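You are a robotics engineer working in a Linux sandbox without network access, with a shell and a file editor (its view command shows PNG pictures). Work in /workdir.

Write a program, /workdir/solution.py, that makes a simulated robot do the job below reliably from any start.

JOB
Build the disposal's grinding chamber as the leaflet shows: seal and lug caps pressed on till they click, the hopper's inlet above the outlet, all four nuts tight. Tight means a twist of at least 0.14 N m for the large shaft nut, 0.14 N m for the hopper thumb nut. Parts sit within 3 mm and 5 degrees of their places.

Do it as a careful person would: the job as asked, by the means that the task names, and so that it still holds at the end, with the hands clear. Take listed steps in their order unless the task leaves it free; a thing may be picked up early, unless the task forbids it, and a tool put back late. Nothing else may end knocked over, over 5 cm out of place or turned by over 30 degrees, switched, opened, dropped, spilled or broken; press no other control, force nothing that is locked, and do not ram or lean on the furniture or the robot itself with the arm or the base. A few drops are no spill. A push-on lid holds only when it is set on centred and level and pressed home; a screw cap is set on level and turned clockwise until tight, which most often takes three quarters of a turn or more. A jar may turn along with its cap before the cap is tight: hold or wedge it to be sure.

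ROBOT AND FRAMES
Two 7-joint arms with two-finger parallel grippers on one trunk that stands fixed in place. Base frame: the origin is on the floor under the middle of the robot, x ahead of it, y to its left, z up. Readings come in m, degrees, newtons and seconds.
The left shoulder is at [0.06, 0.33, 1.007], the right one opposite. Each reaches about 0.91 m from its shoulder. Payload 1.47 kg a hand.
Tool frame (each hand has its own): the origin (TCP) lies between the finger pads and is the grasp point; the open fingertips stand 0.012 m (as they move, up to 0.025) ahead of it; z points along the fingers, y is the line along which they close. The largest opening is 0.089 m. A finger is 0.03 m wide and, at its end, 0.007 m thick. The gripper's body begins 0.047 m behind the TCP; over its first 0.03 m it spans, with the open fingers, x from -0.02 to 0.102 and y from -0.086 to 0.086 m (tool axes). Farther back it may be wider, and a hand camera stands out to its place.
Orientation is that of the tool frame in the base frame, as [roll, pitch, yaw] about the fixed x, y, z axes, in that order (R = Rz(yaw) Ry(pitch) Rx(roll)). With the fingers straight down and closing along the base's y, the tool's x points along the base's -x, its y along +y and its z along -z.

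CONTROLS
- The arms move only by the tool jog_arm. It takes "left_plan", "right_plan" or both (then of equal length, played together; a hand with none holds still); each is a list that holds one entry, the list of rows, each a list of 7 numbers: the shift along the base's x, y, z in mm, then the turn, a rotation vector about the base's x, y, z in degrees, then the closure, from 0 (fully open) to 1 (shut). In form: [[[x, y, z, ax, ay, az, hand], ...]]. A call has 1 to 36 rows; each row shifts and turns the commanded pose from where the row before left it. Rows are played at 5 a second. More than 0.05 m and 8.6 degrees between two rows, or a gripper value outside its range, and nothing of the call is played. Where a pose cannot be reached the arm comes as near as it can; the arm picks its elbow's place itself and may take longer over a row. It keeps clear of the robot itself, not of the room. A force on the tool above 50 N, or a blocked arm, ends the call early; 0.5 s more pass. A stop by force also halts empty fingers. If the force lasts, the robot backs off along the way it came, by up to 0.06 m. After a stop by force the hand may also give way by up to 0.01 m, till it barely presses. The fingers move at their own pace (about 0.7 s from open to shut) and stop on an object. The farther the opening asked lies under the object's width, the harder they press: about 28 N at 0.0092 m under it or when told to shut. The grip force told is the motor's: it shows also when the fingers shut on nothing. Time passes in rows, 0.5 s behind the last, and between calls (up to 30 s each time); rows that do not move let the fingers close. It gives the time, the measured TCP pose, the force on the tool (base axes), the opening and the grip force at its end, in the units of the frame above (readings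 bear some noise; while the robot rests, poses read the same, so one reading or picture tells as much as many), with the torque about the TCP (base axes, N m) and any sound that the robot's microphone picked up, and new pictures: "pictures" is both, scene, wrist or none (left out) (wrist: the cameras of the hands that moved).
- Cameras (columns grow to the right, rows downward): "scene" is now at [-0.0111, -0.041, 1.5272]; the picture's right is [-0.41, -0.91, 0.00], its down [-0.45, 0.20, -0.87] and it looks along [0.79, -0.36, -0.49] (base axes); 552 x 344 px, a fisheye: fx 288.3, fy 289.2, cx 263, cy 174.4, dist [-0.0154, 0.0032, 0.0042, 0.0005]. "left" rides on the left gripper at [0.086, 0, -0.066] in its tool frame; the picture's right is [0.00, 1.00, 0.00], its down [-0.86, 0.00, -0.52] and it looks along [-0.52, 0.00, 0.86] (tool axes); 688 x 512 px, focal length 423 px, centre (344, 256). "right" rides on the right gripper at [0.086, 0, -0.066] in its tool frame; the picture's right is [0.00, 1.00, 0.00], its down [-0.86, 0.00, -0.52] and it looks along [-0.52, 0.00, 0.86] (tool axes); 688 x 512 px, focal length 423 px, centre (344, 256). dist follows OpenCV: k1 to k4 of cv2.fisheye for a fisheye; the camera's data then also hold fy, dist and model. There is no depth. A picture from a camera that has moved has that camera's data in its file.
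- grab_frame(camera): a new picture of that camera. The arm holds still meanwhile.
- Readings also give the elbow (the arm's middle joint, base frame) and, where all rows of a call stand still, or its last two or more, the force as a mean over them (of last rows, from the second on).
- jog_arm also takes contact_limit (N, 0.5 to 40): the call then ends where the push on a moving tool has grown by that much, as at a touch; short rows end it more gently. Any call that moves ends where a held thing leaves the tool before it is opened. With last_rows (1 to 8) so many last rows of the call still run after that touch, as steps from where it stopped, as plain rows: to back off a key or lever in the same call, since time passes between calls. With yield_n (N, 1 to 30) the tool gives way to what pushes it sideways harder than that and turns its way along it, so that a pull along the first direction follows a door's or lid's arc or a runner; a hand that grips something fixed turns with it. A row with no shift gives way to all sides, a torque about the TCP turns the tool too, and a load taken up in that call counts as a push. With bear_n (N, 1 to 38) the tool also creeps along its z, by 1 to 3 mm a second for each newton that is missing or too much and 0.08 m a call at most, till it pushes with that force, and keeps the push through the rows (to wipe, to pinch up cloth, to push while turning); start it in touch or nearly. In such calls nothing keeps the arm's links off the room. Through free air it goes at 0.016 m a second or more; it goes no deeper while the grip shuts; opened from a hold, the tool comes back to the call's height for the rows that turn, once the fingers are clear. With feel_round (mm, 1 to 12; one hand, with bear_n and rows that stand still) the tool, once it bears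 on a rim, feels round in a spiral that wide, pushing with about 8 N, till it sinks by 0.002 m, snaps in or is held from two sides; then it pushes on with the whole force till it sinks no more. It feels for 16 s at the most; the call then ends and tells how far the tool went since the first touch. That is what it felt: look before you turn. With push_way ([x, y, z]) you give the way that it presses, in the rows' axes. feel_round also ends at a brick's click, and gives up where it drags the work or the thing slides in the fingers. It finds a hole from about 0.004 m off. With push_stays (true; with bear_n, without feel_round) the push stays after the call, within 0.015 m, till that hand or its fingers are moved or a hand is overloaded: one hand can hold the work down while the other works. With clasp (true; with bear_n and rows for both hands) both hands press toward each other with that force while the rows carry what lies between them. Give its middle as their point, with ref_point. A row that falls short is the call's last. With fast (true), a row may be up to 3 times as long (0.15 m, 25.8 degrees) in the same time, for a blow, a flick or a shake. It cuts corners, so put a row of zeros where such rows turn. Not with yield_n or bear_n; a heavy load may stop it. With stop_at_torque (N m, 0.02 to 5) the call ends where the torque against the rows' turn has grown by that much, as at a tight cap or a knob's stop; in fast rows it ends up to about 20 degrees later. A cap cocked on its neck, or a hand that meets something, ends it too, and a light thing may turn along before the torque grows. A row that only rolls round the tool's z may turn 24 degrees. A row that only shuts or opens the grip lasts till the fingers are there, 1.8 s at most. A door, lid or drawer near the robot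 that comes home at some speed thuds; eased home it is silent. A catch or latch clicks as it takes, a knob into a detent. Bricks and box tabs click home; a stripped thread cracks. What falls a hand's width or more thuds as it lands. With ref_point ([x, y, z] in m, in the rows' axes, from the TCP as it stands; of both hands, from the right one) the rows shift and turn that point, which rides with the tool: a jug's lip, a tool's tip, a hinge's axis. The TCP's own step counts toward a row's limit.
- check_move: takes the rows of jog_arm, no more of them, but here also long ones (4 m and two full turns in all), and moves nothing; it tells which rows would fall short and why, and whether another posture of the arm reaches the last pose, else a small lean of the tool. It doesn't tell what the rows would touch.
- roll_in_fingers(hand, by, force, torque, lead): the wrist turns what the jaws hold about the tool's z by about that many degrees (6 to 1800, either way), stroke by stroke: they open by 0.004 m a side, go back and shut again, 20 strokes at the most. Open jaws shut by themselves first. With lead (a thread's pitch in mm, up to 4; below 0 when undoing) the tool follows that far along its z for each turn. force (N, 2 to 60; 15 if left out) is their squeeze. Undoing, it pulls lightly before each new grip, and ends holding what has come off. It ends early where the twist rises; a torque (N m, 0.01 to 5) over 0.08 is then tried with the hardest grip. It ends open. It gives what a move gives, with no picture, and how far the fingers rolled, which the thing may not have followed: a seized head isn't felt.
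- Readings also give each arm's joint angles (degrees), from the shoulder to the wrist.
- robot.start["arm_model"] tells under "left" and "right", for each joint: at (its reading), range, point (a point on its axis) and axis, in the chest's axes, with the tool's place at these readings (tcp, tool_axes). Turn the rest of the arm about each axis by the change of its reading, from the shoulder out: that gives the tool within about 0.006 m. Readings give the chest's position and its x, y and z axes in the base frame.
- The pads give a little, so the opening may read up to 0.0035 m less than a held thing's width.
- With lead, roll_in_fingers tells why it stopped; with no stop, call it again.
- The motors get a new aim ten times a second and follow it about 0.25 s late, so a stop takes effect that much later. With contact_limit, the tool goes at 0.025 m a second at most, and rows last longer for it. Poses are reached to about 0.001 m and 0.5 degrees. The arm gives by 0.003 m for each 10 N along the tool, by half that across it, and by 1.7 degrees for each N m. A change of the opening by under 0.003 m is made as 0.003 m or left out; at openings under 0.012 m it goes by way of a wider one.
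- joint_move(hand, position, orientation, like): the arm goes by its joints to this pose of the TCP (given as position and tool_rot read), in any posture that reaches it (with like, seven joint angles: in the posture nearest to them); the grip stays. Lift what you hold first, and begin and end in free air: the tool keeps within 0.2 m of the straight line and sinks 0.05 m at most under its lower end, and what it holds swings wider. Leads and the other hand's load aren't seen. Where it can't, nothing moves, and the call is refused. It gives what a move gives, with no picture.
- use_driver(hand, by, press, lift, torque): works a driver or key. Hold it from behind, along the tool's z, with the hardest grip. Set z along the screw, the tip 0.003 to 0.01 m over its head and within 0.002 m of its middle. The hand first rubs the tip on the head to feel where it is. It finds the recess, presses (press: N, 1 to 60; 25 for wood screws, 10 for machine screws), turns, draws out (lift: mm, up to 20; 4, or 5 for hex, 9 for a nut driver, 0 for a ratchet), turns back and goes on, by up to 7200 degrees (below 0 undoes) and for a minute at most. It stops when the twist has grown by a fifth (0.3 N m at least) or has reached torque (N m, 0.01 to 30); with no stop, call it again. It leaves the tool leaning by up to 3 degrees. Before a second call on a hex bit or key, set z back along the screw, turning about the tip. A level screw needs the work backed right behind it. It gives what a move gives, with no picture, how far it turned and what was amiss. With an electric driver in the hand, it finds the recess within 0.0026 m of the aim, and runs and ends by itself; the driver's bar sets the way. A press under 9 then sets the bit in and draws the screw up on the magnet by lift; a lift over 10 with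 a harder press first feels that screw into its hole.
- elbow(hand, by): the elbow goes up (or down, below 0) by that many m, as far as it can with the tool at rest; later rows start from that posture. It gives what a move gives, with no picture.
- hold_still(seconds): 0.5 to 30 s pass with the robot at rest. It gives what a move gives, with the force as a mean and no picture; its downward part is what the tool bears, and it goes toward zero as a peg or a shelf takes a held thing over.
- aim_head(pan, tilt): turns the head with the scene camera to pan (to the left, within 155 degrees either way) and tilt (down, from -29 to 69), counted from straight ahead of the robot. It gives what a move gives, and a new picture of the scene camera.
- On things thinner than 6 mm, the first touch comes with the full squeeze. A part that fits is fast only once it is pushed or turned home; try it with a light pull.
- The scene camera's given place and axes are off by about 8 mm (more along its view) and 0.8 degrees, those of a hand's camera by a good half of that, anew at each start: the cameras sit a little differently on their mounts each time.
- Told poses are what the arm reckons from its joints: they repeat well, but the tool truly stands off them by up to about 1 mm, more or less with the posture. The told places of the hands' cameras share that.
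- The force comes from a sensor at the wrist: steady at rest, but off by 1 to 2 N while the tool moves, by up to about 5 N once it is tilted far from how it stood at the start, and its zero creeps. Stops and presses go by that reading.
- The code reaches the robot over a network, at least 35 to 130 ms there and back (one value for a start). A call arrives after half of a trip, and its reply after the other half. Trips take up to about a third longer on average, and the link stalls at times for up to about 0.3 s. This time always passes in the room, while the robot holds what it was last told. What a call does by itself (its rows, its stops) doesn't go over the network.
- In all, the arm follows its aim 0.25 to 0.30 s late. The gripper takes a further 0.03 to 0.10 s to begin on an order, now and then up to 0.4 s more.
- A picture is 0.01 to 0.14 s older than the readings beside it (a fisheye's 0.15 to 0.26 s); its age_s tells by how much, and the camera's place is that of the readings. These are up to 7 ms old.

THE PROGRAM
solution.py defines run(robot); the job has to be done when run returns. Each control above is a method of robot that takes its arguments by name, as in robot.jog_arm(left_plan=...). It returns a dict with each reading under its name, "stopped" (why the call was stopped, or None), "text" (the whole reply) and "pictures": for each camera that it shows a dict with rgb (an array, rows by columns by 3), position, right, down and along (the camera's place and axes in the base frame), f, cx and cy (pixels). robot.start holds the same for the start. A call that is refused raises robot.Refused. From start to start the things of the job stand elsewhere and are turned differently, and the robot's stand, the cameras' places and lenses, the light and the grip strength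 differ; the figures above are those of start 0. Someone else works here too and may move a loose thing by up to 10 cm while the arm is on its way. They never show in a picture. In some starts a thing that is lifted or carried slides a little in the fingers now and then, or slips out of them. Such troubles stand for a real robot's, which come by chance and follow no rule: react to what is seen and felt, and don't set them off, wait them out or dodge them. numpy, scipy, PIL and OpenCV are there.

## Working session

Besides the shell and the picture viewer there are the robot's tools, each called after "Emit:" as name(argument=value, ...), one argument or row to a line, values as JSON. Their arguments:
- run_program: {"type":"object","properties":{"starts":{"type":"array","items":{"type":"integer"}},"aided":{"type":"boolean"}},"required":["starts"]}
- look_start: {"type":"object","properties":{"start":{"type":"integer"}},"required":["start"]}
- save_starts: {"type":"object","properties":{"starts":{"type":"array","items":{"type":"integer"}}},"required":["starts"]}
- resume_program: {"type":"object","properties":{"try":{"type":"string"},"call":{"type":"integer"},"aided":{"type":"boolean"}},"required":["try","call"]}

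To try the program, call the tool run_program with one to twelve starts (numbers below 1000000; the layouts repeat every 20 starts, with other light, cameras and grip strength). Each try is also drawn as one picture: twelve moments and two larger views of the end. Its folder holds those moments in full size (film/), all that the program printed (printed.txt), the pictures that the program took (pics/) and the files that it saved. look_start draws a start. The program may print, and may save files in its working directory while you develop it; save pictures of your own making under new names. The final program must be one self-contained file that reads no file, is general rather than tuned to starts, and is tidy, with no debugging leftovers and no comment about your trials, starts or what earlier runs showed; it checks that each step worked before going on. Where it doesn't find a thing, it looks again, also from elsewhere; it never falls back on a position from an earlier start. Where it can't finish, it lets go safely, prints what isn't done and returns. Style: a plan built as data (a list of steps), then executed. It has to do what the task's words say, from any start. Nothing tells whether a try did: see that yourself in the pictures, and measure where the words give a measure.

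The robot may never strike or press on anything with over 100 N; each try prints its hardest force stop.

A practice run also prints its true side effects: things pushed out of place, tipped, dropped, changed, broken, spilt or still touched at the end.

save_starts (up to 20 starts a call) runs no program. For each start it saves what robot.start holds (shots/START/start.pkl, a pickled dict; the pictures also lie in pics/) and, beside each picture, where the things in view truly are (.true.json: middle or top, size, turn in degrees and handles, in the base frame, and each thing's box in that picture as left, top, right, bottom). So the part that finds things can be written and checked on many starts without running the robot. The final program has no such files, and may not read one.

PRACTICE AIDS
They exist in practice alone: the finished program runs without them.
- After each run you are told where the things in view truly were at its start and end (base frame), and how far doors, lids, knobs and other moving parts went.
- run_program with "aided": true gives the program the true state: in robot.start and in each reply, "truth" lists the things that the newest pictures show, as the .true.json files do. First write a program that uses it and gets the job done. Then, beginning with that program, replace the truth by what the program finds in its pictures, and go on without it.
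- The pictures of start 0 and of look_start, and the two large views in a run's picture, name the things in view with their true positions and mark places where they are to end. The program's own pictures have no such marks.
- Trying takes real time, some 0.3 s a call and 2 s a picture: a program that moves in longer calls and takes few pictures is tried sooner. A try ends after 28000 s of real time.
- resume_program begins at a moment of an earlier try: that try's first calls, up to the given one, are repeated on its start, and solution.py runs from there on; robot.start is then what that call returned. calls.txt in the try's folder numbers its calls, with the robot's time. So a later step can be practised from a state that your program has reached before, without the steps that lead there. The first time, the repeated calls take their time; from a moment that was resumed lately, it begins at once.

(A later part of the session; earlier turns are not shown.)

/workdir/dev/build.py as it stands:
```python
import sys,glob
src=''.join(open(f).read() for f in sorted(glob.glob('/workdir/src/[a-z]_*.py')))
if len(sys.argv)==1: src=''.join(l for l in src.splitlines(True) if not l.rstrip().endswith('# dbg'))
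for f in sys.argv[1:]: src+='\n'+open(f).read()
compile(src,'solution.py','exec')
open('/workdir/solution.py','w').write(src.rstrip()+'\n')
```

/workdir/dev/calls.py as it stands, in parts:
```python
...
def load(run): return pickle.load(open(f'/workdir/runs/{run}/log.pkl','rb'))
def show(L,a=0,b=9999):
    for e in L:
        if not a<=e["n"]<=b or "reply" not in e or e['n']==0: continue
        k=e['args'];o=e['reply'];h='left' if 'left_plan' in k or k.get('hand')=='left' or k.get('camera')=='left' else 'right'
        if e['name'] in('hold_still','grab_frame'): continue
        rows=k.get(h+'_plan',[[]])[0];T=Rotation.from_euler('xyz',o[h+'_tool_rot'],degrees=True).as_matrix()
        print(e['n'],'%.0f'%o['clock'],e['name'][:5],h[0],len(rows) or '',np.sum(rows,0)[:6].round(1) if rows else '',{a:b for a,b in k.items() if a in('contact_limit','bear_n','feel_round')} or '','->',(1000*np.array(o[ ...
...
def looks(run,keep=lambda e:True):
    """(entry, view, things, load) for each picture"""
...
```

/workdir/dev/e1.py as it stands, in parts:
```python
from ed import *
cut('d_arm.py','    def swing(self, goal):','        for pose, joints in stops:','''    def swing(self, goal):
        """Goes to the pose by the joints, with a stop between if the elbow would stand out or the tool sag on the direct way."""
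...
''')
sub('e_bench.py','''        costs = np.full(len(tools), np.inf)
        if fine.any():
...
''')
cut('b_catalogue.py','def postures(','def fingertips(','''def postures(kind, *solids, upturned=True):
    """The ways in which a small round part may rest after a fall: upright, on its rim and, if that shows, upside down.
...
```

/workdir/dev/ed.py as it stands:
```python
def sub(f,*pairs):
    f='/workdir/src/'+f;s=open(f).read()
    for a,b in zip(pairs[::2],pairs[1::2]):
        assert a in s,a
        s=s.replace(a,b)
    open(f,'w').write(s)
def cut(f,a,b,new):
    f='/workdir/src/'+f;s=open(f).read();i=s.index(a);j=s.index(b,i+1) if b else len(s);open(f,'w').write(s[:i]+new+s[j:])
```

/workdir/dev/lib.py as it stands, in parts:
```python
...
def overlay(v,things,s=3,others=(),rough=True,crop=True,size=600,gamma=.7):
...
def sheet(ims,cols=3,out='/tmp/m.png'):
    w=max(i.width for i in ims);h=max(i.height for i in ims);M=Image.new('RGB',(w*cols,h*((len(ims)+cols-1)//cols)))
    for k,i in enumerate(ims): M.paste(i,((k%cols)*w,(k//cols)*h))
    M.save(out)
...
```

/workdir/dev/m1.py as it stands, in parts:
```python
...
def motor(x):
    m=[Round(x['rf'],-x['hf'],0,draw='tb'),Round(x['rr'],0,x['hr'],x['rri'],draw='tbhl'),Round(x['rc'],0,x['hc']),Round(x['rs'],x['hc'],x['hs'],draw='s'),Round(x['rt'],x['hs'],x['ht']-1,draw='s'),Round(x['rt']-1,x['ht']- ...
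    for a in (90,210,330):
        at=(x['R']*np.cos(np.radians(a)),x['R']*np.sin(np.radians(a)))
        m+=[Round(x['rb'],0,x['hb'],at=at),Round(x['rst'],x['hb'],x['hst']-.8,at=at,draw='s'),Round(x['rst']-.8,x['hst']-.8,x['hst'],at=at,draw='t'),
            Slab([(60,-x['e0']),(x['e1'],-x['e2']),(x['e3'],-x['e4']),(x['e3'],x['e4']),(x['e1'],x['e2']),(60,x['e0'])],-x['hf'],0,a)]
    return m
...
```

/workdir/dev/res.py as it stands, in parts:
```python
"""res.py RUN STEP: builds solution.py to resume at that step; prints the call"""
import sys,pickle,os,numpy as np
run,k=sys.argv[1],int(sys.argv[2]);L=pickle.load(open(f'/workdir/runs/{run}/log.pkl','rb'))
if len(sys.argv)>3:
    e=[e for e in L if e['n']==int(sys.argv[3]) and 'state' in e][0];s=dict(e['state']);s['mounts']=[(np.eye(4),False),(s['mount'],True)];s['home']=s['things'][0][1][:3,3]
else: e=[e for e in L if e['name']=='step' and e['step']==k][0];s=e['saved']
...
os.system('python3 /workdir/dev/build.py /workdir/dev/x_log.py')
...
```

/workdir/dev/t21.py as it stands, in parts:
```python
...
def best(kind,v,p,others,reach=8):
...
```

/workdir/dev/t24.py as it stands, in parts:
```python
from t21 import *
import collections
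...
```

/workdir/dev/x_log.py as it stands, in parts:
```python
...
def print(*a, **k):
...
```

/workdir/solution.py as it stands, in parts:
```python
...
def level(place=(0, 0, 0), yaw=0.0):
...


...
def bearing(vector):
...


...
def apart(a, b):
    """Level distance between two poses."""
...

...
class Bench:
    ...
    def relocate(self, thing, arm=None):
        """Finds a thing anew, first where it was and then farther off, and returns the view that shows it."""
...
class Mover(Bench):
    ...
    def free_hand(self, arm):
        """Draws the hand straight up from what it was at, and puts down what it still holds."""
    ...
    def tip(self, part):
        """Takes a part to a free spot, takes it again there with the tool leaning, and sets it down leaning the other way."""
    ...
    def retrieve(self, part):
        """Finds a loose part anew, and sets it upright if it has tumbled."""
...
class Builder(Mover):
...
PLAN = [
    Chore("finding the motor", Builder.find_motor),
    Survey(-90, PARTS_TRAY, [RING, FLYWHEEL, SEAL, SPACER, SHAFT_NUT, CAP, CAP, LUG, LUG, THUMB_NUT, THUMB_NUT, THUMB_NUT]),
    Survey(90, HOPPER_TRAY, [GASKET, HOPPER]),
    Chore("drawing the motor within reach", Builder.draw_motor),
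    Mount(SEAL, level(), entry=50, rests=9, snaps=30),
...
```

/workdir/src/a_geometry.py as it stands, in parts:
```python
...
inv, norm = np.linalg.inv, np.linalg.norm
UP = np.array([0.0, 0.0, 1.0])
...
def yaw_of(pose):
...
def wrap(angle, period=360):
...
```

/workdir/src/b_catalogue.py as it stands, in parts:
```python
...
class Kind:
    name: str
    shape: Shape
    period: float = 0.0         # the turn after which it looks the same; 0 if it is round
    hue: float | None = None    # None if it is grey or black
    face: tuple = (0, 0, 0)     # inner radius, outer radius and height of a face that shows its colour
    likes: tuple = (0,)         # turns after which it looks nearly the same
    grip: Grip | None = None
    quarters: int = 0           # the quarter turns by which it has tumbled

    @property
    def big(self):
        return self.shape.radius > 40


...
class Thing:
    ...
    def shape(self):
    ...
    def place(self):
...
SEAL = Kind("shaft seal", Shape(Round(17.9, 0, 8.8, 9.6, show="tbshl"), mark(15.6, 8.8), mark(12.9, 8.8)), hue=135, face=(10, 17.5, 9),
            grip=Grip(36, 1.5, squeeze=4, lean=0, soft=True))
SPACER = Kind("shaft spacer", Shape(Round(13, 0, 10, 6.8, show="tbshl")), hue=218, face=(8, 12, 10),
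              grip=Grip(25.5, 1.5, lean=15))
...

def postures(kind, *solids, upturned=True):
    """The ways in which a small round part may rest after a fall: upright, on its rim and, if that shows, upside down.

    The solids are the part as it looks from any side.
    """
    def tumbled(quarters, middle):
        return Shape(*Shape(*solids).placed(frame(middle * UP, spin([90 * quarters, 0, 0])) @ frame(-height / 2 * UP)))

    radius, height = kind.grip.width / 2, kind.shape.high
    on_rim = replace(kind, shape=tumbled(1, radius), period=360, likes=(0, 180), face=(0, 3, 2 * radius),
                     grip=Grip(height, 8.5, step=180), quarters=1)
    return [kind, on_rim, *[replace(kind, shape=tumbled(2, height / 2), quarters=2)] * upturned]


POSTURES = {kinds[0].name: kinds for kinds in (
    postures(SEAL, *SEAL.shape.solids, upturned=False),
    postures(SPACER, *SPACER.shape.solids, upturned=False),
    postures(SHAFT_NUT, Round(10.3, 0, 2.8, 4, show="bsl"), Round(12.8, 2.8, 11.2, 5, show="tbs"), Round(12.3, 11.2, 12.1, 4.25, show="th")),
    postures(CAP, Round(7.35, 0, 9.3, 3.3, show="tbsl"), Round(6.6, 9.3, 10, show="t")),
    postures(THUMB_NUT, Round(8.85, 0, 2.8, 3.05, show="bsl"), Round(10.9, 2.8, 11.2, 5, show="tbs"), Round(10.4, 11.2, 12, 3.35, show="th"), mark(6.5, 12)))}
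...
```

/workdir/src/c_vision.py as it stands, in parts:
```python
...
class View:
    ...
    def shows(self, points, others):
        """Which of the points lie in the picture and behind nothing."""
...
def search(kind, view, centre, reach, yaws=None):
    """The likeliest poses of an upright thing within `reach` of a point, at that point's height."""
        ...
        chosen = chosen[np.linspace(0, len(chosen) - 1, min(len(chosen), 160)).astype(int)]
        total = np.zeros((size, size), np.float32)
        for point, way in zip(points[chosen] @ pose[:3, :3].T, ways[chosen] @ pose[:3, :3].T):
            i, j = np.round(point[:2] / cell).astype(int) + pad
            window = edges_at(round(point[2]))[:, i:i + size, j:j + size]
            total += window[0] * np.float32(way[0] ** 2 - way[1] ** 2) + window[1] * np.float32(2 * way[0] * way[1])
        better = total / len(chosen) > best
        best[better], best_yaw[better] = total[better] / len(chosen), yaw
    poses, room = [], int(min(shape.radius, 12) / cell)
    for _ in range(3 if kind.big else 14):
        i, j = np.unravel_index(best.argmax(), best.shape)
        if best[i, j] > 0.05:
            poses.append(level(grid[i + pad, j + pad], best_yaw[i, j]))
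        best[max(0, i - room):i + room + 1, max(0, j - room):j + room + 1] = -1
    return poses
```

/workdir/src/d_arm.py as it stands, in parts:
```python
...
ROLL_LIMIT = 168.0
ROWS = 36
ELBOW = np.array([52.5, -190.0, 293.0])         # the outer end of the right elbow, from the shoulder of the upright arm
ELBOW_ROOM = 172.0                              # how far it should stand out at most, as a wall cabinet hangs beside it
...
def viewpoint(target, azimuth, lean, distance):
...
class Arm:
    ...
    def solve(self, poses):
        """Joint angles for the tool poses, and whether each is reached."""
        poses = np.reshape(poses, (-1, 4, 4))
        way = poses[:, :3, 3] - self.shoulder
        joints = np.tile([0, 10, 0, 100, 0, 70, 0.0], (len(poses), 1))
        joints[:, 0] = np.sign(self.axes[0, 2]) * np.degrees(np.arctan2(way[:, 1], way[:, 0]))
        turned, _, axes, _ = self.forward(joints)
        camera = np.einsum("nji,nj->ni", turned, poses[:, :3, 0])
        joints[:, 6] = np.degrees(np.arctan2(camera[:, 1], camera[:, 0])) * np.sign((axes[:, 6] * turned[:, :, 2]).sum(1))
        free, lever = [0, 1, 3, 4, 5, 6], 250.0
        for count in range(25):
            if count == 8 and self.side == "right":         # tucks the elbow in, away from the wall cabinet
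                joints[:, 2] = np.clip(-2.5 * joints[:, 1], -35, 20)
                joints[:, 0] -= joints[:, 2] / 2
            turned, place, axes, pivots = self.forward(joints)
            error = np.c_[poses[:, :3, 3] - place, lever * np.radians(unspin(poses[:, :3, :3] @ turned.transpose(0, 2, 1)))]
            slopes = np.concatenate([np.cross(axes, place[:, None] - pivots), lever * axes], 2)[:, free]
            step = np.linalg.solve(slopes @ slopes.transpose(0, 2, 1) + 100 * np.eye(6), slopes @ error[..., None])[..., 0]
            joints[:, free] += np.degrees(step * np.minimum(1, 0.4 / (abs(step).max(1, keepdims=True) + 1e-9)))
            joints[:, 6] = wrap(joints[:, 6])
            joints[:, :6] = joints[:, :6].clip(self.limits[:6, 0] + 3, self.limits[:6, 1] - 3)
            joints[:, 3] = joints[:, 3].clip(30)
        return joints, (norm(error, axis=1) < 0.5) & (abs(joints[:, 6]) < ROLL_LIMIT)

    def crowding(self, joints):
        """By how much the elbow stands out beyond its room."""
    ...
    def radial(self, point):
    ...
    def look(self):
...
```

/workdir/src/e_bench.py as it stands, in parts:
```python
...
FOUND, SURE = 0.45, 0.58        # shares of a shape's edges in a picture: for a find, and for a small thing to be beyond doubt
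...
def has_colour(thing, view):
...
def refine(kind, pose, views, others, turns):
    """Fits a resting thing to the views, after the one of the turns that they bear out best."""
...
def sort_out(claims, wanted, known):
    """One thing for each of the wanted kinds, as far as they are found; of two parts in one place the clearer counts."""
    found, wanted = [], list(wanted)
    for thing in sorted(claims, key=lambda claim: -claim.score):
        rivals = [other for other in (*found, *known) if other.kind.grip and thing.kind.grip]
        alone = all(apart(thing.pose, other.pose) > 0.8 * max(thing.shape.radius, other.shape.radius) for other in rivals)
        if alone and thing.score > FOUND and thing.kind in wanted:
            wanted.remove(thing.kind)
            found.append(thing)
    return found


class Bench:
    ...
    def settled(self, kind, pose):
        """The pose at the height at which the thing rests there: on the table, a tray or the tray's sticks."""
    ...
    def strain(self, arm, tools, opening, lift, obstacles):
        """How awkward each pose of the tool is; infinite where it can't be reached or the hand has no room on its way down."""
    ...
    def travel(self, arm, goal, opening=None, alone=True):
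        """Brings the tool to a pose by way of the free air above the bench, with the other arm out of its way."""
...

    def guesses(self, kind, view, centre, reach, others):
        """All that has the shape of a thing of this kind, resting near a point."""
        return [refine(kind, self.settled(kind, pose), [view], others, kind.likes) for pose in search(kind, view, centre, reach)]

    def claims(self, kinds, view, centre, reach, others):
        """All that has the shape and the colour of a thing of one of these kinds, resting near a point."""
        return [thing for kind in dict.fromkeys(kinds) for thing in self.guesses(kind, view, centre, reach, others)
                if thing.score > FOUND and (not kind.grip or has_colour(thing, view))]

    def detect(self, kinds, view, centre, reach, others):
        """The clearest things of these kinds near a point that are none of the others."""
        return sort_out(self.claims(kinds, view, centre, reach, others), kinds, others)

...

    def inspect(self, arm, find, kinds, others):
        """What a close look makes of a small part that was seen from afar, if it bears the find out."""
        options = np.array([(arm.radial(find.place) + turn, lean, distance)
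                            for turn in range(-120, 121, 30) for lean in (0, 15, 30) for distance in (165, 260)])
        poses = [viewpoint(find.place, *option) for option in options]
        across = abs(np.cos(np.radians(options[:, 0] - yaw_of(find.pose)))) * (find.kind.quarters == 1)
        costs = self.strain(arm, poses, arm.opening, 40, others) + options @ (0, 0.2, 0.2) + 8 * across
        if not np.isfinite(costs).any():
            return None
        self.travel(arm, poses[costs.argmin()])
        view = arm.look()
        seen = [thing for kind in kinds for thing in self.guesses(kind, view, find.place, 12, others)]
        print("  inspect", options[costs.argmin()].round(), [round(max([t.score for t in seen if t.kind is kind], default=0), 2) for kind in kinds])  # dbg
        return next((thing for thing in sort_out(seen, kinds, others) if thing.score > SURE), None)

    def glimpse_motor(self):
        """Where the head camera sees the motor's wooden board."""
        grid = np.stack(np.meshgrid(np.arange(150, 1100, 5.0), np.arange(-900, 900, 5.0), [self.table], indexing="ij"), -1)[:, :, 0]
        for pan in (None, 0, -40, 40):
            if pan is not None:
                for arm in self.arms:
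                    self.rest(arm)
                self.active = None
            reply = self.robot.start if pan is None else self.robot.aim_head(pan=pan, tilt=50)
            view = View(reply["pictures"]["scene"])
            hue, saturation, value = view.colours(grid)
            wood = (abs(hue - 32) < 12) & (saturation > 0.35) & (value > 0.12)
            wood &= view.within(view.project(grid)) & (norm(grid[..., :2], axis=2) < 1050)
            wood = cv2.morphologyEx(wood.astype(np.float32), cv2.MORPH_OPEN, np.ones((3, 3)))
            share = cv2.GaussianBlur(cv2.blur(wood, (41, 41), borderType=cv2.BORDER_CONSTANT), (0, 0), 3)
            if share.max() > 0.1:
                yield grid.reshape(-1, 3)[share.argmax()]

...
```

```bash
cd /workdir/dev; cat > t25.py <<'E'
from t21 import *
ims=[]
run='050_start120'
for name,p,keep,q in (('thumb nut',(668,-369,743.5),lambda e:e['n']<190 and ('inspect' in e['state']['where'] or e['n']>165),1),('shaft nut',(574.4,-458.7,743.5),lambda e:e['n'] in(415,421,427),2),('shaft seal',(555.3,-349.6,743.6),lambda e:e['n'] in (580,586,592),0)):
    for e,v,T,ld in looks(run,keep):
        if norm(v.eye-p)>185 or not v.shows(np.array([p],float)+6*UP,[])[0]: continue
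        R=[best(k,v,p,[]) for k in POSTURES[name]];r=R[q]
        print(name,q,e['n'],'d%.0f'%norm(v.eye-p),' '.join('%.2f/%.0f'%(t.score,t.support) for t in R),'| yaw',round(yaw_of(r.pose)),r.place.round(1))
        ims.append(overlay(v,[r],6,size=300))
sheet(ims,5)
E
python3 t25.py
```

```text
thumb nut 1 70 d168 0.41/11 0.49/23 0.39/11 | yaw 142 [ 673.7 -372.   743.5]
thumb nut 1 83 d170 0.37/7 0.48/21 0.45/18 | yaw -105 [ 673.8 -376.8  743.5]
thumb nut 1 163 d172 0.37/7 0.51/24 0.36/8 | yaw 140 [ 674.5 -372.7  743.5]
thumb nut 1 175 d167 0.40/10 0.73/61 0.33/4 | yaw 151 [ 669.4 -369.5  743.5]
thumb nut 1 181 d168 0.51/21 0.79/59 0.43/17 | yaw 151 [ 669.1 -369.5  743.4]
thumb nut 1 187 d168 0.36/6 0.79/67 0.45/19 | yaw 151 [ 669.5 -369.2  743.5]
shaft nut 2 415 d168 0.78/40 0.40/12 0.89/82 | yaw 0 [ 574.5 -458.5  743.5]
shaft nut 2 421 d169 0.78/41 0.41/15 0.90/83 | yaw 0 [ 574.4 -458.3  743.7]
shaft nut 2 427 d168 0.68/32 0.42/15 0.83/74 | yaw 0 [ 574.6 -458.6  743.6]
shaft seal 0 580 d167 0.57/52 0.30/0 | yaw 0 [ 555.4 -349.5  743.6]
shaft seal 0 586 d168 0.58/55 0.34/4 | yaw 0 [ 555.3 -349.2  743.7]
shaft seal 0 592 d168 0.57/52 0.30/-0 | yaw 0 [ 555.7 -349.1  743.6]
```

View /tmp/m.png

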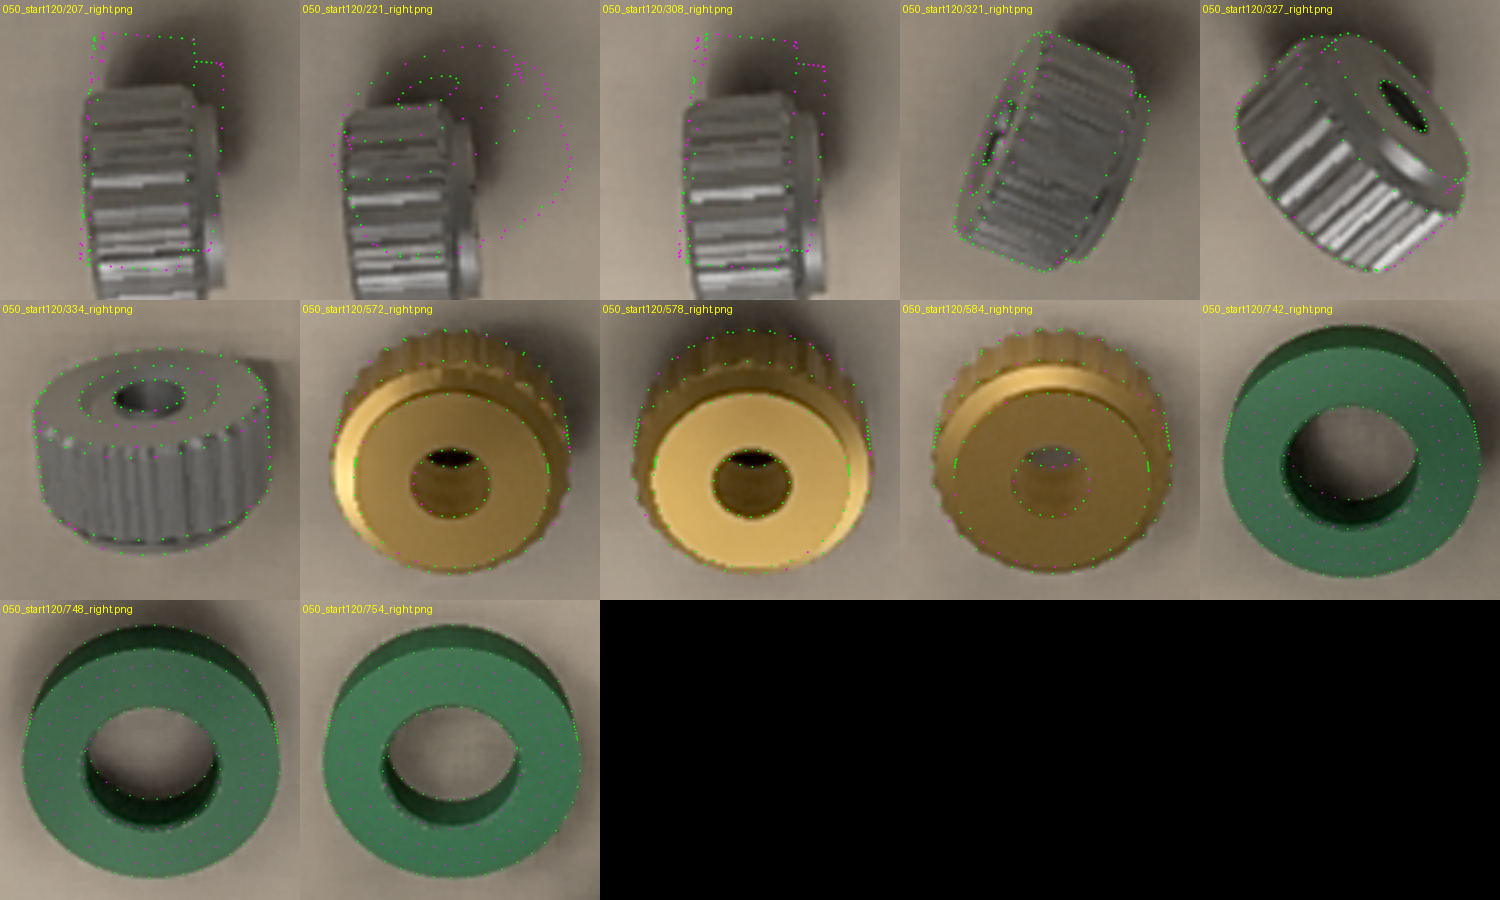

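```bash
cd /workdir/dev; python3 - <<'E'
from ed import *
sub('c_vision.py','int(min(shape.radius, 12) / cell)','int(min(shape.radius, 12, reach / 3) / cell)')
cut('e_bench.py','    def guesses(','    def detect(','''    def claims(self, kinds, view, centre, reach, others):
        """All that has the shape and the colour of a thing of one of these kinds, resting near a point."""
        things = [refine(kind, self.settled(kind, pose), [view], others, kind.likes)
                  for kind in dict.fromkeys(kinds) for pose in search(kind, view, centre, reach)]
        return [thing for thing in things if thing.score > FOUND and (not thing.kind.grip or has_colour(thing, view))]

''')
cut('e_bench.py','    def inspect(','    def glimpse_motor(','''    def inspect(self, arm, find, kinds, others):
        """What close looks from two sides make of a small part that was seen from afar, if they bear the find out."""
        options = np.array([(arm.radial(find.place) + turn, lean, distance)
                            for turn in range(-120, 121, 30) for lean in (0, 15, 30) for distance in (165, 260)])
        poses, views = [viewpoint(find.place, *option) for option in options], []
        costs = self.strain(arm, poses, arm.opening, 40, others) + options @ (0, 0.2, 0.2)
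        while len(views) < 2 and np.isfinite(costs).any():
            self.travel(arm, poses[costs.argmin()])
            views.append(arm.look())
            costs[abs(wrap(options[:, 0] - options[costs.argmin(), 0], 180)) < 50] = np.inf
        seen = [refine(kind, self.settled(kind, pose), views, others, kind.likes)
                for kind in kinds for view in views for pose in search(kind, view, find.place, 12)]
        print("  inspect", len(views), [round(max([t.score for t in seen if t.kind is kind], default=0), 2) for kind in kinds])  # dbg
        return next((thing for thing in sort_out(seen, kinds, others) if thing.score > SURE), None)

''')
sub('e_bench.py','key=lambda claim: -claim.score):','key=lambda claim: claim.kind.handicap - claim.score):')
sub('b_catalogue.py','''    quarters: int = 0           # the quarter turns by which it has tumbled
''','''    quarters: int = 0           # the quarter turns by which it has tumbled
    handicap: float = 0.0       # by how much it has to match better than a rival
''','def postures(kind, *solids, upturned=True):','def postures(kind, *solids, handicap=0.0):',
'upright, on its rim and, if that shows, upside down.','upright, on its rim and upside down.',
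'''    The solids are the part as it looks from any side.
''','''    The solids are the part as it looks from any side. A plain underside, which matches the top as well, gets a handicap.
''',
'return [kind, on_rim, *[replace(kind, shape=tumbled(2, height / 2), quarters=2)] * upturned]','return [kind, on_rim, replace(kind, shape=tumbled(2, height / 2), quarters=2, handicap=handicap)]',
'postures(SEAL, *SEAL.shape.solids, upturned=False)','postures(SEAL, *SEAL.shape.solids, handicap=0.22)','postures(SPACER, *SPACER.shape.solids, upturned=False)','postures(SPACER, *SPACER.shape.solids)[:2]')
E
cat > t26.py <<'E'
from t21 import *
run='050_start120';V={e['n']:v for e,v,T,ld in looks(run)}
V2={e['n']:v for e,v,T,ld in looks('048_start120',lambda e:e['n'] in (263,269,275,345,351,357))}
def ins(name,p,views):
    t=time.time();K=POSTURES[name];seen=[refine(k,q,views,[],k.likes) for k in K for v in views for q in search(k,v,np.array(p,float),12)]
    r=sort_out(seen,K,[]);print(name,[round(max([t.score for t in seen if t.kind is k],default=0),2) for k in K],r and (r[0].kind.quarters,r[0].place.round(1),round(yaw_of(r[0].pose))),len(seen),round(time.time()-t,1))
for ns in ((70,),(83,),(163,),(70,181),(70,187),(175,181),(175,187)): print(ns,end=' ');ins('thumb nut',(673,-365,743.5),[V[n] for n in ns])
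for ns in ((257,263),(257,269)): ins('thumb nut',(667,-357,743.5),[V[n] for n in ns])
for ns in ((336,342),(336,348),(342,)): ins('shaft nut',(573,-455,743.5),[V[n] for n in ns])
for ns in ((415,421),(415,427)): ins('shaft nut',(573,-455,743.5),[V[n] for n in ns])
for ns in ((494,500),(494,506)): ins('shaft seal',(559,-337,743.5),[V[n] for n in ns])
for ns in ((580,586),(580,592)): ins('shaft seal',(555,-349,743.5),[V[n] for n in ns])
for ns in ((263,269),(263,275)): ins('lug cap',(610,-431,743.5),[V2[n] for n in ns])
for ns in ((345,351),(345,357)): ins('lug cap',(617,-453,743.5),[V2[n] for n in ns])
E
python3 t26.py;  (python3 t24.py 044_start120 044_start157 044_start122 044_start125 044_start126 > /tmp/a.txt &  python3 t24.py 044_start127 044_start128 044_start129 044_start136 044_start139 044_start141 > /tmp/b.txt; wait); cat /tmp/a.txt /tmp/b.txt
```

```text
(70,) thumb nut [0.41, 0.84, 0.45] (1, array([ 669.3, -369.7,  743.5]), 150) 40 1.1
(83,) thumb nut [0.45, 0.65, 0.43] (1, array([ 671.8, -371.2,  743.5]), 148) 40 1.1
(163,) thumb nut [0.48, 0.83, 0.49] (1, array([ 669.2, -369.8,  743.6]), 151) 39 1.0
(70, 181) thumb nut [0.44, 0.84, 0.43] (1, array([ 669.2, -369.6,  743.5]), 151) 82 3.6
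(70, 187) thumb nut [0.4, 0.8, 0.42] (1, array([ 669.2, -369.5,  742.9]), 150) 82 3.9
(175, 181) thumb nut [0.51, 0.78, 0.46] (1, array([ 669.2, -369.5,  743.2]), 151) 79 3.7
(175, 187) thumb nut [0.43, 0.77, 0.4] (1, array([ 669.3, -369.5,  743.1]), 151) 79 3.7
thumb nut [0.51, 0.38, 0.83] (2, array([ 667.6, -356.9,  743.6]), 0) 83 3.8
thumb nut [0.54, 0.43, 0.78] (2, array([ 667.9, -357. ,  743.7]), 0) 79 3.7
shaft nut [0.39, 0.86, 0.44] (1, array([ 572.9, -455. ,  743.3]), 89) 84 3.7
shaft nut [0.43, 0.85, 0.44] (1, array([ 573. , -454.9,  743.2]), 88) 84 3.5
shaft nut [0.38, 0.73, 0.39] (1, array([ 572.9, -456.8,  743.4]), 89) 42 1.0
shaft nut [0.66, 0.39, 0.88] (2, array([ 574.5, -458.5,  743.7]), 0) 80 3.4
shaft nut [0.74, 0.38, 0.86] (2, array([ 574.6, -458.5,  743.6]), 0) 84 3.6
shaft seal [0.26, 0.83, 0.32] (1, array([ 559.2, -336.6,  742.8]), 93) 80 4.1
shaft seal [0.29, 0.88, 0.31] (1, array([ 559.5, -336.6,  743. ]), 93) 84 4.3
shaft seal [0.58, 0.32, 0.91] (2, array([ 555.4, -349.4,  743.8]), 0) 84 4.1
shaft seal [0.58, 0.34, 0.91] (2, array([ 555.4, -349.4,  743.3]), 0) 84 3.9
lug cap [0.45, 0.84, 0.44] (1, array([ 609.9, -431.6,  743.9]), 147) 80 2.5
lug cap [0.4, 0.8, 0.36] (1, array([ 609.7, -431.6,  743.2]), 147) 77 2.5
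lug cap [0.66, 0.47, 0.91] (2, array([ 617.6, -453. ,  743.7]), 0) 76 2.5
lug cap [0.68, 0.44, 0.87] (2, array([ 617.9, -453. ,  743.6]), 0) 73 2.3
shaft seal 5 d 316.0 mean [0.97 0.49 0.95] lowest margins [0.   0.01 0.01 0.01 0.03]
shaft spacer 5 d 317.0 mean [0.94 0.49 0.  ] lowest margins [0.42 0.45 0.45 0.46 0.47]
shaft nut 5 d 317.0 mean [0.88 0.6  0.72] lowest margins [0.09 0.14 0.15 0.22 0.23]
lug cap 10 d 320.0 mean [0.86 0.59 0.68] lowest margins [0.14 0.17 0.17 0.17 0.18 0.18]
thumb nut 18 d 378.0 mean [0.86 0.63 0.65] lowest margins [0.04 0.11 0.11 0.12 0.13 0.17]
shaft seal 6 d 306.0 mean [0.96 0.48 0.95] lowest margins [0.   0.   0.01 0.01 0.03 0.04]
shaft spacer 6 d 316.0 mean [0.94 0.51 0.  ] lowest margins [0.38 0.41 0.41 0.44 0.46 0.46]
shaft nut 6 d 316.0 mean [0.89 0.59 0.72] lowest margins [0.11 0.15 0.17 0.17 0.19 0.22]
lug cap 14 d 319.0 mean [0.83 0.59 0.68] lowest margins [0.08 0.12 0.12 0.13 0.13 0.14]
thumb nut 21 d 377.0 mean [0.84 0.62 0.64] lowest margins [0.1  0.1  0.1  0.11 0.11 0.15]
```

```bash
cd /workdir/dev; python3 res.py 044_start157 19; tail -22 ../runs/044_start123/out.txt | cut -c1-160
```

```text
call 712 (+ the earlier offset, if that try was resumed itself)
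While fitting a thumb nut: the thumb nut is no longer where it was.
  search 0 0 0 (array([-0., -0.,  0.]), 0.81)
  search 0 0 0 (array([-91., 143.,   0.]), 0.78)
  track motor [ 0.4  0.3 -0.2] 0.0 0.85
PICK thumb nut right cost 5.3 lean 0 az 0 1614.5
While fitting a thumb nut: the thumb nut is no longer where it was.
  search 0 0 0 (array([-0., -0., -0.]), 0.82)
  search 0 0 0 (array([-128.,  100.,   -0.]), 0.69)
  track motor [0.7 0.3 0.1] -0.0 0.86
PICK thumb nut right cost 5.2 lean 0 az 30 1667.3
While fitting a thumb nut: the thumb nut is no longer where it was.
  search 0 0 0 (array([-1., -1.,  0.]), 0.8)
  search 0 0 0 (array([-28.,  14.,  -0.]), 0.5)
  search 45 0 0 (array([-110.,  138.,    0.]), 0.73)
  track motor [0.3 0.3 0. ] 0.0 0.89
PICK thumb nut right cost 5.2 lean 0 az 75 1734.9
While fitting a thumb nut: the thumb nut is no longer where it was.
  search 0 0 0 (array([-0., -0., -0.]), 0.8)
  search 0 0 0 None
While fitting a thumb nut: stopped (right hand): the arm was blocked (upper arm on something outside); the commanded pose is now the measured one.
Stopped while fitting a thumb nut: it went wrong too often.
Not done: fitting a thumb nut; pushing the motor back to its place; clearing the hands.
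```

Emit:
resume_program(
  try="044_start157",
  call=712,
)

```text
start 157: the program ran to its end; ended at 1558 s after 17 calls; force stops 0; side effects: none; picture: runs/051_start157/film.png
truly, at the start (base frame, m): compact disposal motor middle [0.683, -0.035, 0.825], turned 86.0 degrees; shaft spacer middle [0.61, -0.313, 0.749], turned -88.0 degrees; flywheel middle [0.832, -0.395, 0.754], turned -88.0 degrees; swivel lug middle [0.665, -0.258, 0.748], turned -88.0 degrees; swivel lug middle [0.668, -0.314, 0.748], turned -88.0 degrees; grind ring middle [0.822, -0.273, 0.762], turned -88.0 degrees; body gasket middle [0.684, 0.271, 0.756], turned -91.0 degrees; hopper middle [0.836, 0.215, 0.796], turned -91.0 degrees; shaft seal middle [0.607, -0.257, 0.748], turned -88.0 degrees; large shaft nut middle [0.612, -0.369, 0.75], turned -88.0 degrees; lug cap middle [0.67, -0.366, 0.749], turned -88.0 degrees; lug cap middle [0.673, -0.422, 0.749], turned -88.0 degrees; hopper thumb nut middle [0.615, -0.425, 0.75], turned -88.0 degrees; hopper thumb nut middle [0.726, -0.308, 0.75], turned -88.0 degrees; hopper thumb nut middle [0.728, -0.364, 0.75], turned -88.0 degrees; flywheel tray middle [0.729, -0.335, 0.745], turned -88.0 degrees
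truly, at the end (base frame, m): compact disposal motor middle [0.684, -0.035, 0.825], turned 86.0 degrees; shaft spacer middle [0.686, -0.035, 0.875], turned -61.0 degrees; flywheel middle [0.686, -0.035, 0.89], turned -93.0 degrees; swivel lug middle [0.684, -0.062, 0.889], turned 86.0 degrees; swivel lug middle [0.688, -0.001, 0.889], turned 84.0 degrees; grind ring middle [0.686, -0.035, 0.879], turned -92.0 degrees; body gasket middle [0.685, -0.036, 0.865], turned -127.0 degrees; hopper middle [0.677, -0.035, 0.922], turned 86.0 degrees; shaft seal middle [0.686, -0.035, 0.866], turned -16.0 degrees; large shaft nut middle [0.686, -0.035, 0.907], turned 18.0 degrees; lug cap middle [0.684, -0.066, 0.899], turned 12.0 degrees; hopper thumb nut middle [0.594, -0.029, 0.88], turned 100.0 degrees; hopper thumb nut middle [0.727, -0.117, 0.88], turned -112.0 degrees
The grinding chamber is built.
```

```bash
cd /workdir/dev; cat ../runs/051_start157/out.txt | cut -c1-200; python3 calls.py 044_start123 756 775 | cut -c1-220
```

```text
#19@0 RETURN [70.1 50.6  0. ] 86.9
   lean right 63 -10 57 14.0
  search 0 0 0 0 [ 1. -1. -1.] 0.66
  back [ 2.   0.1 -1.5] 86.3
#20@14 The grinding chamber is built.
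759 1506 jog_a r 4 [ 0.  0. 40.  0.  0.  0.]  -> [ 576.5 -441.2  812.1] az-30 w21.6 F [-0.8  0.   0.3] M0.02 
762 1508 jog_a r 11 [  0.    0.  235.5   0.    0.    0. ]  -> [ 575.8 -441.6  904.3] az-30 w6.4 F [-0.7  0.   0.3] M0.02 stopped in row 5 (right hand): the held thing left the tool; the commanded pose is now the measured
764 1511 jog_a r 1 [0. 0. 0. 0. 0. 0.]  -> [ 575.9 -441.5  903.8] az-30 w14.4 F [-0.6  0.   0.6] M0.02 
765 1518 jog_a r 35 [  0.    0.  139.7   0.    0.    0. ] {'contact_limit': 9} -> [ 575.4 -441.6 1044.4] az-30 w14.4 F [-0.8 -0.3  0.3] M0.02 
766 1520 joint r    -> [ 568.5 -108.3 1094.7] az23 w14.4 F [-0.8 -0.2  0.8] M0.00 
769 1546 joint r    -> [ 529.6 -430.4 1058. ] az-12 w14.4 F [-0.8  0.   0.5] M0.01 
772 1551 joint r    -> [ 398.6    8.2 1081. ] az-5 w14.4 F [-0.6  0.1  0.6] M0.02 
773 1554 joint r    -> [ 556.  -163.5 1043.8] az-91 w14.4 F [-0.5 -0.2  0.3] M0.01 
774 1555 jog_a r 1 [0. 0. 0. 0. 0. 0.]  -> [ 556.  -163.6 1043.7] az-91 w31.6 F [-0.5 -0.2  0.2] M0.02 
775 1557 jog_a r 5 [   0.4    0.1 -101.1   -0.    -0.1   -0.2]  -> [ 556.8 -163.7  943. ] az-91 w31.6 F [-0.4  0.   0.8] M0.02 
```

```bash
cd /workdir/dev; python3 - <<'E'
from calls import *
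L=load('044_start123')
r=type('R',(),{})();r.start=pickle.load(open('/workdir/shots/3/start.pkl','rb'));arm=Arm(r,'right')
for i,e in enumerate(L):
    if 'reply' in e and 'blocked' in (e['reply'].get('stopped') or ''):
        show(L,e['n']-6,e['n']+2)
        q0=[x for x in L[:i] if 'reply' in x and 'right_joint angles' in x['reply']][-1]['reply']['right_joint angles']
        print(e['args']);print(q0,e['reply']['right_joint angles'],e['reply']['right_elbow'])
        Q=np.array([q0,e['reply']['right_joint angles'],e['args'].get('like',q0)]);print(arm.crowding(Q))
E
grep -l "blocked" ../runs/0[345]*/out.txt; python3 -c "
from lay import things
for s in (3,17): print(s,{k:np.round(v[0]['centre'],3).tolist() for k,v in things(s).items()}) if (np:=__import__('numpy')) else 0" | cut -c1-900
```

```text
857 1748 joint r    -> [ 567.5 -108.3 1094.8] az24 w39.6 F [ 0.1 -0.3  0.8] M0.04 
860 1781 joint r    -> [ 154.6    7.8 1050.7] az74 w39.6 F [-0.2  0.4  0.7] M0.00 
863 1786 joint r    -> [  78.6  -24.7 1039.2] az61 w39.6 F [-0.4 -0.3  0.5] M0.02 stopped (right hand): the arm was blocked (upper arm on something outside); the commanded pose is now the meas
865 1789 jog_a r 1 [0. 0. 0. 0. 0. 0.]  -> [  77.6  -24.3 1039.3] az61 w47.6 F [-0.5 -0.3  0.8] M0.02 
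{'hand': 'right', 'position': [0.0268279341177615, -0.11542898948888002, 1.0467528781217306], 'orientation': [180.0, -40.0, 29.455317238727442], 'like': [111.53839674117835, -58.82552722213297, 20.0, 153.35516472868574, -22.994988933682155, 86.11964895942685, 94.49738205577921]}
[48.0, -31.8, 20.5, 131.6, 11.9, 73.7, -10.9] [67.6, -38.2, 22.0, 137.4, -0.3, 76.6, 25.5] [-0.013, -0.455, 1.267]
[0. 0. 0.]
../runs/039_start117/out.txt
../runs/040_start117/out.txt
../runs/043_start121/out.txt
../runs/044_start123/out.txt
../runs/045_start120/out.txt
../runs/046_start120/out.txt
3 {'compact disposal motor': [0.679, -0.068, 0.825], 'shaft spacer': [0.573, -0.329, 0.749], 'flywheel': [0.794, -0.414, 0.754], 'swivel lug': [0.629, -0.275, 0.748], 'grind ring': [0.786, -0.292, 0.762], 'body gasket': [0.642, 0.255, 0.756], 'hopper': [0.788, 0.187, 0.796], 'shaft seal': [0.571, -0.273, 0.748], 'large shaft nut': [0.575, -0.385, 0.75], 'lug cap': [0.633, -0.383, 0.749], 'hopper thumb nut': [0.577, -0.441, 0.75], 'flywheel tray': [0.692, -0.353, 0.745]}
17 {'compact disposal motor': [0.683, -0.034, 0.825], 'shaft spacer': [0.61, -0.312, 0.749], 'flywheel': [0.832, -0.395, 0.754], 'swivel lug': [0.665, -0.257, 0.748], 'grind ring': [0.822, -0.273, 0.762], 'body gasket': [0.684, 0.271, 0.756], 'hopper': [0.836, 0.216, 0.796], 'shaft seal': [0.607, -0.256, 0.748], 'large shaft nut': [0.612, -0.368, 0.75], 'lug cap': [0.67, -0.366, 0.749], 'hopper thumb nut': [0.615, -0.424, 0.75]}
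```

```bash
cd /workdir/dev; python3 - <<'E'
from calls import *
R=[]
for run in sorted(glob.glob('/workdir/runs/0[34]*')):
    try: L=load(run.split('/')[-1])
    except Exception: continue
    for e in L:
        if e['name']=='joint_move' and 'reply' in e:
            h=e['args']['hand'];o=e['reply'];R.append((h,run[-12:],e['n'],np.array(o[h+'_joint angles']),1000*np.array(o[h+'_position']),1000*np.array(o[h+'_elbow']),'block' in (o['stopped'] or '')))
for h in('left','right'):
    X=[r for r in R if r[0]==h]
    print(h,len(X),'j1 pct',np.percentile([r[3][0] for r in X],[0,1,50,99,100]),'j2',np.percentile([r[3][1] for r in X],[0,1,50,99,100]),'x',np.percentile([r[4][0] for r in X],[0,.5,1,5]))
    for r in sorted(X,key=lambda r:r[4][0])[:12]: print('  ',r[1:3],r[3].round(),r[4].round(),r[5].round(),r[6])
for r in R:
    if r[6]: print('BLOCK',r[:3],r[3].round(),r[4].round(),r[5].round())
E
grep -h blocked ../runs/0{39,40,43,45,46}*/out.txt | cut -c1-220
```

```text
left 1307 j1 pct [-18.7  -18.2    8.8   47.29  63.9 ] j2 [-70.1  -48.79   8.8   55.9   58.5 ] x [299.   299.25 299.3  299.7 ]
   ('044_start136', 449) [-18. -45.  -1. 137.  -0.  88. -18.] [ 299.  410. 1070.] [-101.  280. 1252.] False
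   ('/035_start60', 1) [-18. -45.  -0. 137.  -0.  88. -18.] [ 299.  410. 1070.] [-101.  278. 1252.] False
   ('/035_start66', 1) [-18. -45.  -1. 137.  -0.  88. -18.] [ 299.  410. 1070.] [-101.  279. 1252.] False
   ('/035_start65', 473) [-17. -45.  -1. 137.  -0.  88. -18.] [ 299.  410. 1070.] [-102.  280. 1252.] False
   ('038_start113', 459) [-18. -45.  -1. 137.  -0.  88. -18.] [ 299.  411. 1069.] [-101.  280. 1252.] False
   ('038_start114', 508) [-17. -45.  -1. 137.  -0.  88. -18.] [ 299.  410. 1070.] [-101.  280. 1252.] False
   ('044_start129', 670) [-18. -45.  -0. 137.  -0.  88. -18.] [ 299.  410. 1069.] [-102.  279. 1251.] False
   ('/030_start57', 85) [-18. -45.  -1. 137.  -0.  88. -18.] [ 299.  410. 1070.] [-102.  279. 1251.] False
   ('/031_start59', 85) [-17. -45.  -1. 137.  -0.  88. -18.] [ 299.  410. 1070.] [-102.  280. 1252.] False
   ('/034_start57', 1) [-19. -45.   0. 137.   0.  88. -19.] [ 299.  410. 1070.] [-101.  276. 1252.] False
   ('/035_start60', 493) [-18. -45.  -1. 137.  -0.  88. -18.] [ 299.  410. 1071.] [-102.  280. 1251.] False
   ('/035_start62', 85) [-17. -45.  -1. 137.  -0.  88. -18.] [ 299.  410. 1069.] [-103.  280. 1251.] False
right 2797 j1 pct [-87.6 -69.6  17.3  63.3 104. ] j2 [-85.4  -55.52   8.8   56.8   60.5 ] x [ 78.6  243.56 280.67 299.8 ]
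   ('044_start123', 863) [ 68. -38.  22. 137.  -0.  77.  26.] [  79.  -25. 1039.] [ -13. -455. 1267.] True
   ('044_start123', 850) [ 46. -42.  20. 137.  13.  82. -15.] [ 136.  -54. 1043.] [ -62. -432. 1259.] False
   ('044_start123', 860) [ 48. -32.  20. 132.  12.  74. -11.] [ 155.    8. 1051.] [ -29. -401. 1282.] False
   ('039_start117', 164) [ 24. -59.  20. 144.  11. 100. 103.] [ 163. -186. 1043.] [-155. -404. 1199.] True
   ('038_start106', 554) [-88. -26.  17. 128.   8.  77. -14.] [ 199. -653. 1045.] [  72. -245. 1292.] False
   ('044_start126', 638) [-87. -26.  17. 128.   8.  77. -14.] [ 200. -654. 1043.] [  71. -246. 1292.] False
   ('/035_start66', 529) [-87. -26.  17. 128.   8.  77. -14.] [ 200. -654. 1043.] [  71. -246. 1292.] False
   ('044_start123', 832) [-20. -85.  20. 153.  36.  97. -44.] [ 231. -202. 1056.] [-204. -214. 1080.] False
   ('044_start123', 835) [ 13. -53.  19. 143.  15.  89. -19.] [ 232. -166. 1043.] [-142. -359. 1224.] False
   ('038_start106', 141) [-82. -29.  20. 140.  11.  68.  -8.] [ 238. -613.  982.] [  64. -229. 1287.] False
   ('/035_start66', 143) [-82. -29.  21. 140.  11.  68.  -8.] [ 239. -613.  980.] [  64. -228. 1287.] False
   ('044_start126', 147) [-82. -29.  21. 140.  11.  68.  -8.] [ 239. -613.  980.] [  64. -228. 1287.] False
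BLOCK ('right', '039_start117', 154) [ 14. -19.  -4. 107.  26.  83.   4.] [ 443. -162. 1178.] [  18. -344. 1301.]
BLOCK ('right', '039_start117', 164) [ 24. -59.  20. 144.  11. 100. 103.] [ 163. -186. 1043.] [-155. -404. 1199.]
BLOCK ('right', '040_start117', 47) [ -2.  24. -18.  60.  22.  98.   7.] [ 629. -402. 1126.] [ 226. -351. 1253.]
BLOCK ('right', '044_start123', 863) [ 68. -38.  22. 137.  -0.  77.  26.] [  79.  -25. 1039.] [ -13. -455. 1267.]
While fitting a thumb nut: stopped (right hand): the arm was blocked; the commanded pose is now the measured one.
While fitting a thumb nut: stopped (right hand): the arm was blocked (forearm on something outside); the commanded pose is now the measured one.
The hands are not clear: stopped (right hand): the arm was blocked; the commanded pose is now the measured one.
While fitting a flywheel: stopped in row 7 (right hand): the arm was blocked (forearm on something outside); the commanded pose is now the measured one.
While fitting a flywheel: stopped in row 8 (right hand): the arm was blocked (forearm on something outside); the commanded pose is now the measured one.
While fitting a flywheel: stopped in row 8 (right hand): the arm was blocked (forearm on something outside); the commanded pose is now the measured one.
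While fitting a flywheel: stopped in row 8 (right hand): the arm was blocked (forearm on something outside); the commanded pose is now the measured one.
While fitting a flywheel: stopped in row 8 (right hand): the arm was blocked (forearm on something outside); the commanded pose is now the measured one.
While fitting a flywheel: stopped in row 8 (right hand): the arm was blocked (forearm on something outside); the commanded pose is now the measured one.
While fitting a flywheel: stopped in row 8 (right hand): the arm was blocked (forearm on something outside); the commanded pose is now the measured one.
While fitting a flywheel: stopped in row 8 (right hand): the arm was blocked (forearm on something outside); the commanded pose is now the measured one.
While stopped in row 2 (right hand): the arm was blocked (forearm on something outside); the commanded pose is now the measured one
While Trouble('stopped in row 10 (right hand): the arm was blocked (forearm on something outside); the commanded pose is now the measured one')
While Trouble('stopped in row 3 (right hand): the arm was blocked; the commanded pose is now the measured one')
```

```bash
cd /workdir/dev; python3 - <<'E'
from calls import *
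R=[]
for run in sorted(glob.glob('/workdir/runs/0[34]*')):
    try: L=load(run.split('/')[-1])
    except Exception: continue
    for e in L:
        if e['name'] in('joint_move','jog_arm') and 'reply' in e:
            for h in('left','right'):
              o=e['reply'];p=1000*np.array(o[h+'_position']);R.append((norm(p[:2]),h,run[-12:],e['n'],np.array(o[h+'_joint angles']).round(),p.round(),1000*np.array(o[h+'_elbow']).round(3)))
seen=set()
for r in sorted(R,key=lambda r:r[0]):
    if r[0]<400 and (r[2],r[1]) not in seen and len(seen)<14: seen.add((r[2],r[1]));print(round(r[0]),*r[1:])
print(sorted([(r[6][1],r[2],r[3],r[4].tolist()) for r in R])[:400:40])
E
```

```text
81 right 044_start123 866 [ 68. -38.  22. 136.  -0.  78.  25.] [  78.  -24. 1049.] [ -13. -455. 1267.]
247 right 039_start117 164 [ 24. -59.  20. 144.  11. 100. 103.] [ 163. -186. 1043.] [-155. -404. 1199.]
341 right 038_start116 17 [ 31. -30.  20. 156.  25.  19. -19.] [341.  -9. 981.] [ -38. -368. 1286.]
345 right 044_start136 17 [ 31. -31.  20. 156.  25.  20. -18.] [344. -13. 984.] [ -40. -370. 1284.]
350 right /035_start61 17 [ 30. -30.  20. 157.  26.  18. -19.] [350. -20. 974.] [ -38. -365. 1286.]
351 right 038_start101 17 [ 30. -31.  19. 156.  25.  20. -18.] [350. -21. 982.] [ -41. -369. 1284.]
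352 right 043_start121 17 [ 23. -32.  26. 154.  33.  22. -24.] [352. -19. 988.] [ -55. -353. 1280.]
355 right /035_start68 17 [ 31. -27.  19. 153.  23.  18. -17.] [355.  -3. 983.] [ -24. -359. 1291.]
357 right 044_start141 17 [ 29. -30.  20. 155.  24.  20. -18.] [356. -18. 986.] [ -38. -364. 1286.]
358 right 044_start128 17 [ 30. -26.  20. 154.  24.  17. -17.] [358.  -5. 979.] [ -23. -357. 1292.]
362 right /032_start48 17 [ 30. -27.  19. 152.  22.  20. -16.] [362.  -6. 991.] [ -26. -359. 1291.]
362 right /033_start48 17 [ 29. -27.  20. 152.  22.  20. -16.] [362.  -5. 992.] [ -26. -358. 1290.]
362 right /031_start48 17 [ 30. -27.  19. 152.  22.  20. -16.] [362.  -5. 991.] [ -25. -359. 1291.]
396 left 044_start136 412 [ 43.   8.   7. 110.  -1.  62.   5.] [393. -52. 953.] [ 122.  264. 1291.]
[(np.float64(-463.0), '045_start120', 160, [-66.0, 27.0, 50.0, 139.0, -158.0, 36.0, 145.0]), (np.float64(-439.0), '044_start126', 580, [-67.0, 14.0, 12.0, 133.0, -6.0, 33.0, 25.0]), (np.float64(-425.0), '/035_start66', 415, [-65.0, 12.0, 18.0, 134.0, -7.0, 34.0, 18.0]), (np.float64(-417.0), '/032_start46', 62, [-26.0, 22.0, -25.0, 114.0, 13.0, 46.0, 2.0]), (np.float64(-404.0), '038_start106', 251, [-72.0, 6.0, 16.0, 145.0, -4.0, 29.0, 7.0]), (np.float64(-394.0), '/035_start66', 324, [-25.0, 11.0, -26.0, 98.0, 5.0, 73.0, 8.0]), (np.float64(-381.0), '/035_start66', 257, [-72.0, 2.0, 16.0, 145.0, -1.0, 34.0, 5.0]), (np.float64(-369.0), '044_start139', 618, [-12.0, 19.0, -9.0, 128.0, 5.0, 33.0, 20.0]), (np.float64(-366.0), '044_start126', 688, [-9.0, 15.0, -20.0, 111.0, 6.0, 56.0, 35.0]), (np.float64(-363.0), '/035_start66', 528, [-10.0, 9.0, -18.0, 94.0, 2.0, 77.0, 20.0])]
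```

```bash
cd /workdir/dev; python3 - <<'E'
from ed import *
sub('d_arm.py','''        return joints, (norm(error, axis=1) < 0.5) & (abs(joints[:, 6]) < ROLL_LIMIT)''','''        return joints, (norm(error, axis=1) < 0.5) & (abs(joints[:, 6]) < ROLL_LIMIT) & (norm(poses[:, :2, 3], axis=1) > TRUNK_ROOM)''',
'''ROWS = 36
''','''TRUNK_ROOM = 330.0                              # the tool keeps this far from the trunk's axis
ROWS = 36
''')
E
cat > x_tip2.py <<'E'
def _flip(b, name, times):
    part = min((t for t in b.loose if t.kind.name == name), key=lambda t: apart(t.pose, b.motor.pose)); P = POSTURES[name]
    part.kind = replace(P[0], quarters=2)
    try:
        b.tip(part)
        if times == 2:
            yaw = bearing(part.pose[:3, 2]) + 90
            b.relocate(part)
            part.pose = level(part.place, yaw + 180 + wrap(yaw_of(part.pose) - yaw, 180))
            b.tip(part)
        part.kind = P[0]
        print('RETRIEVE', name, times, b.robot.n)
        b.retrieve(part)
        print('DONE', part.kind is P[0], b.robot.n)
    except Trouble as e:
        print('While', repr(e)); b.free_hand(b.active)
_c0 = Builder.carry_out
def _c1(b, step):
    if step is PLAN[4]:
        for t in _TESTS: _flip(b, *t)
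    _c0(b, step)
Builder.carry_out = _c1
E
python3 res.py 044_start141 4; cat x_tip2.py >> ../solution.py; echo "_TESTS=[('thumb nut',2),('shaft nut',2),('shaft seal',2),('lug cap',2),('shaft spacer',1)]" >> ../solution.py
```

```text
call 84 (+ the earlier offset, if that try was resumed itself)
```

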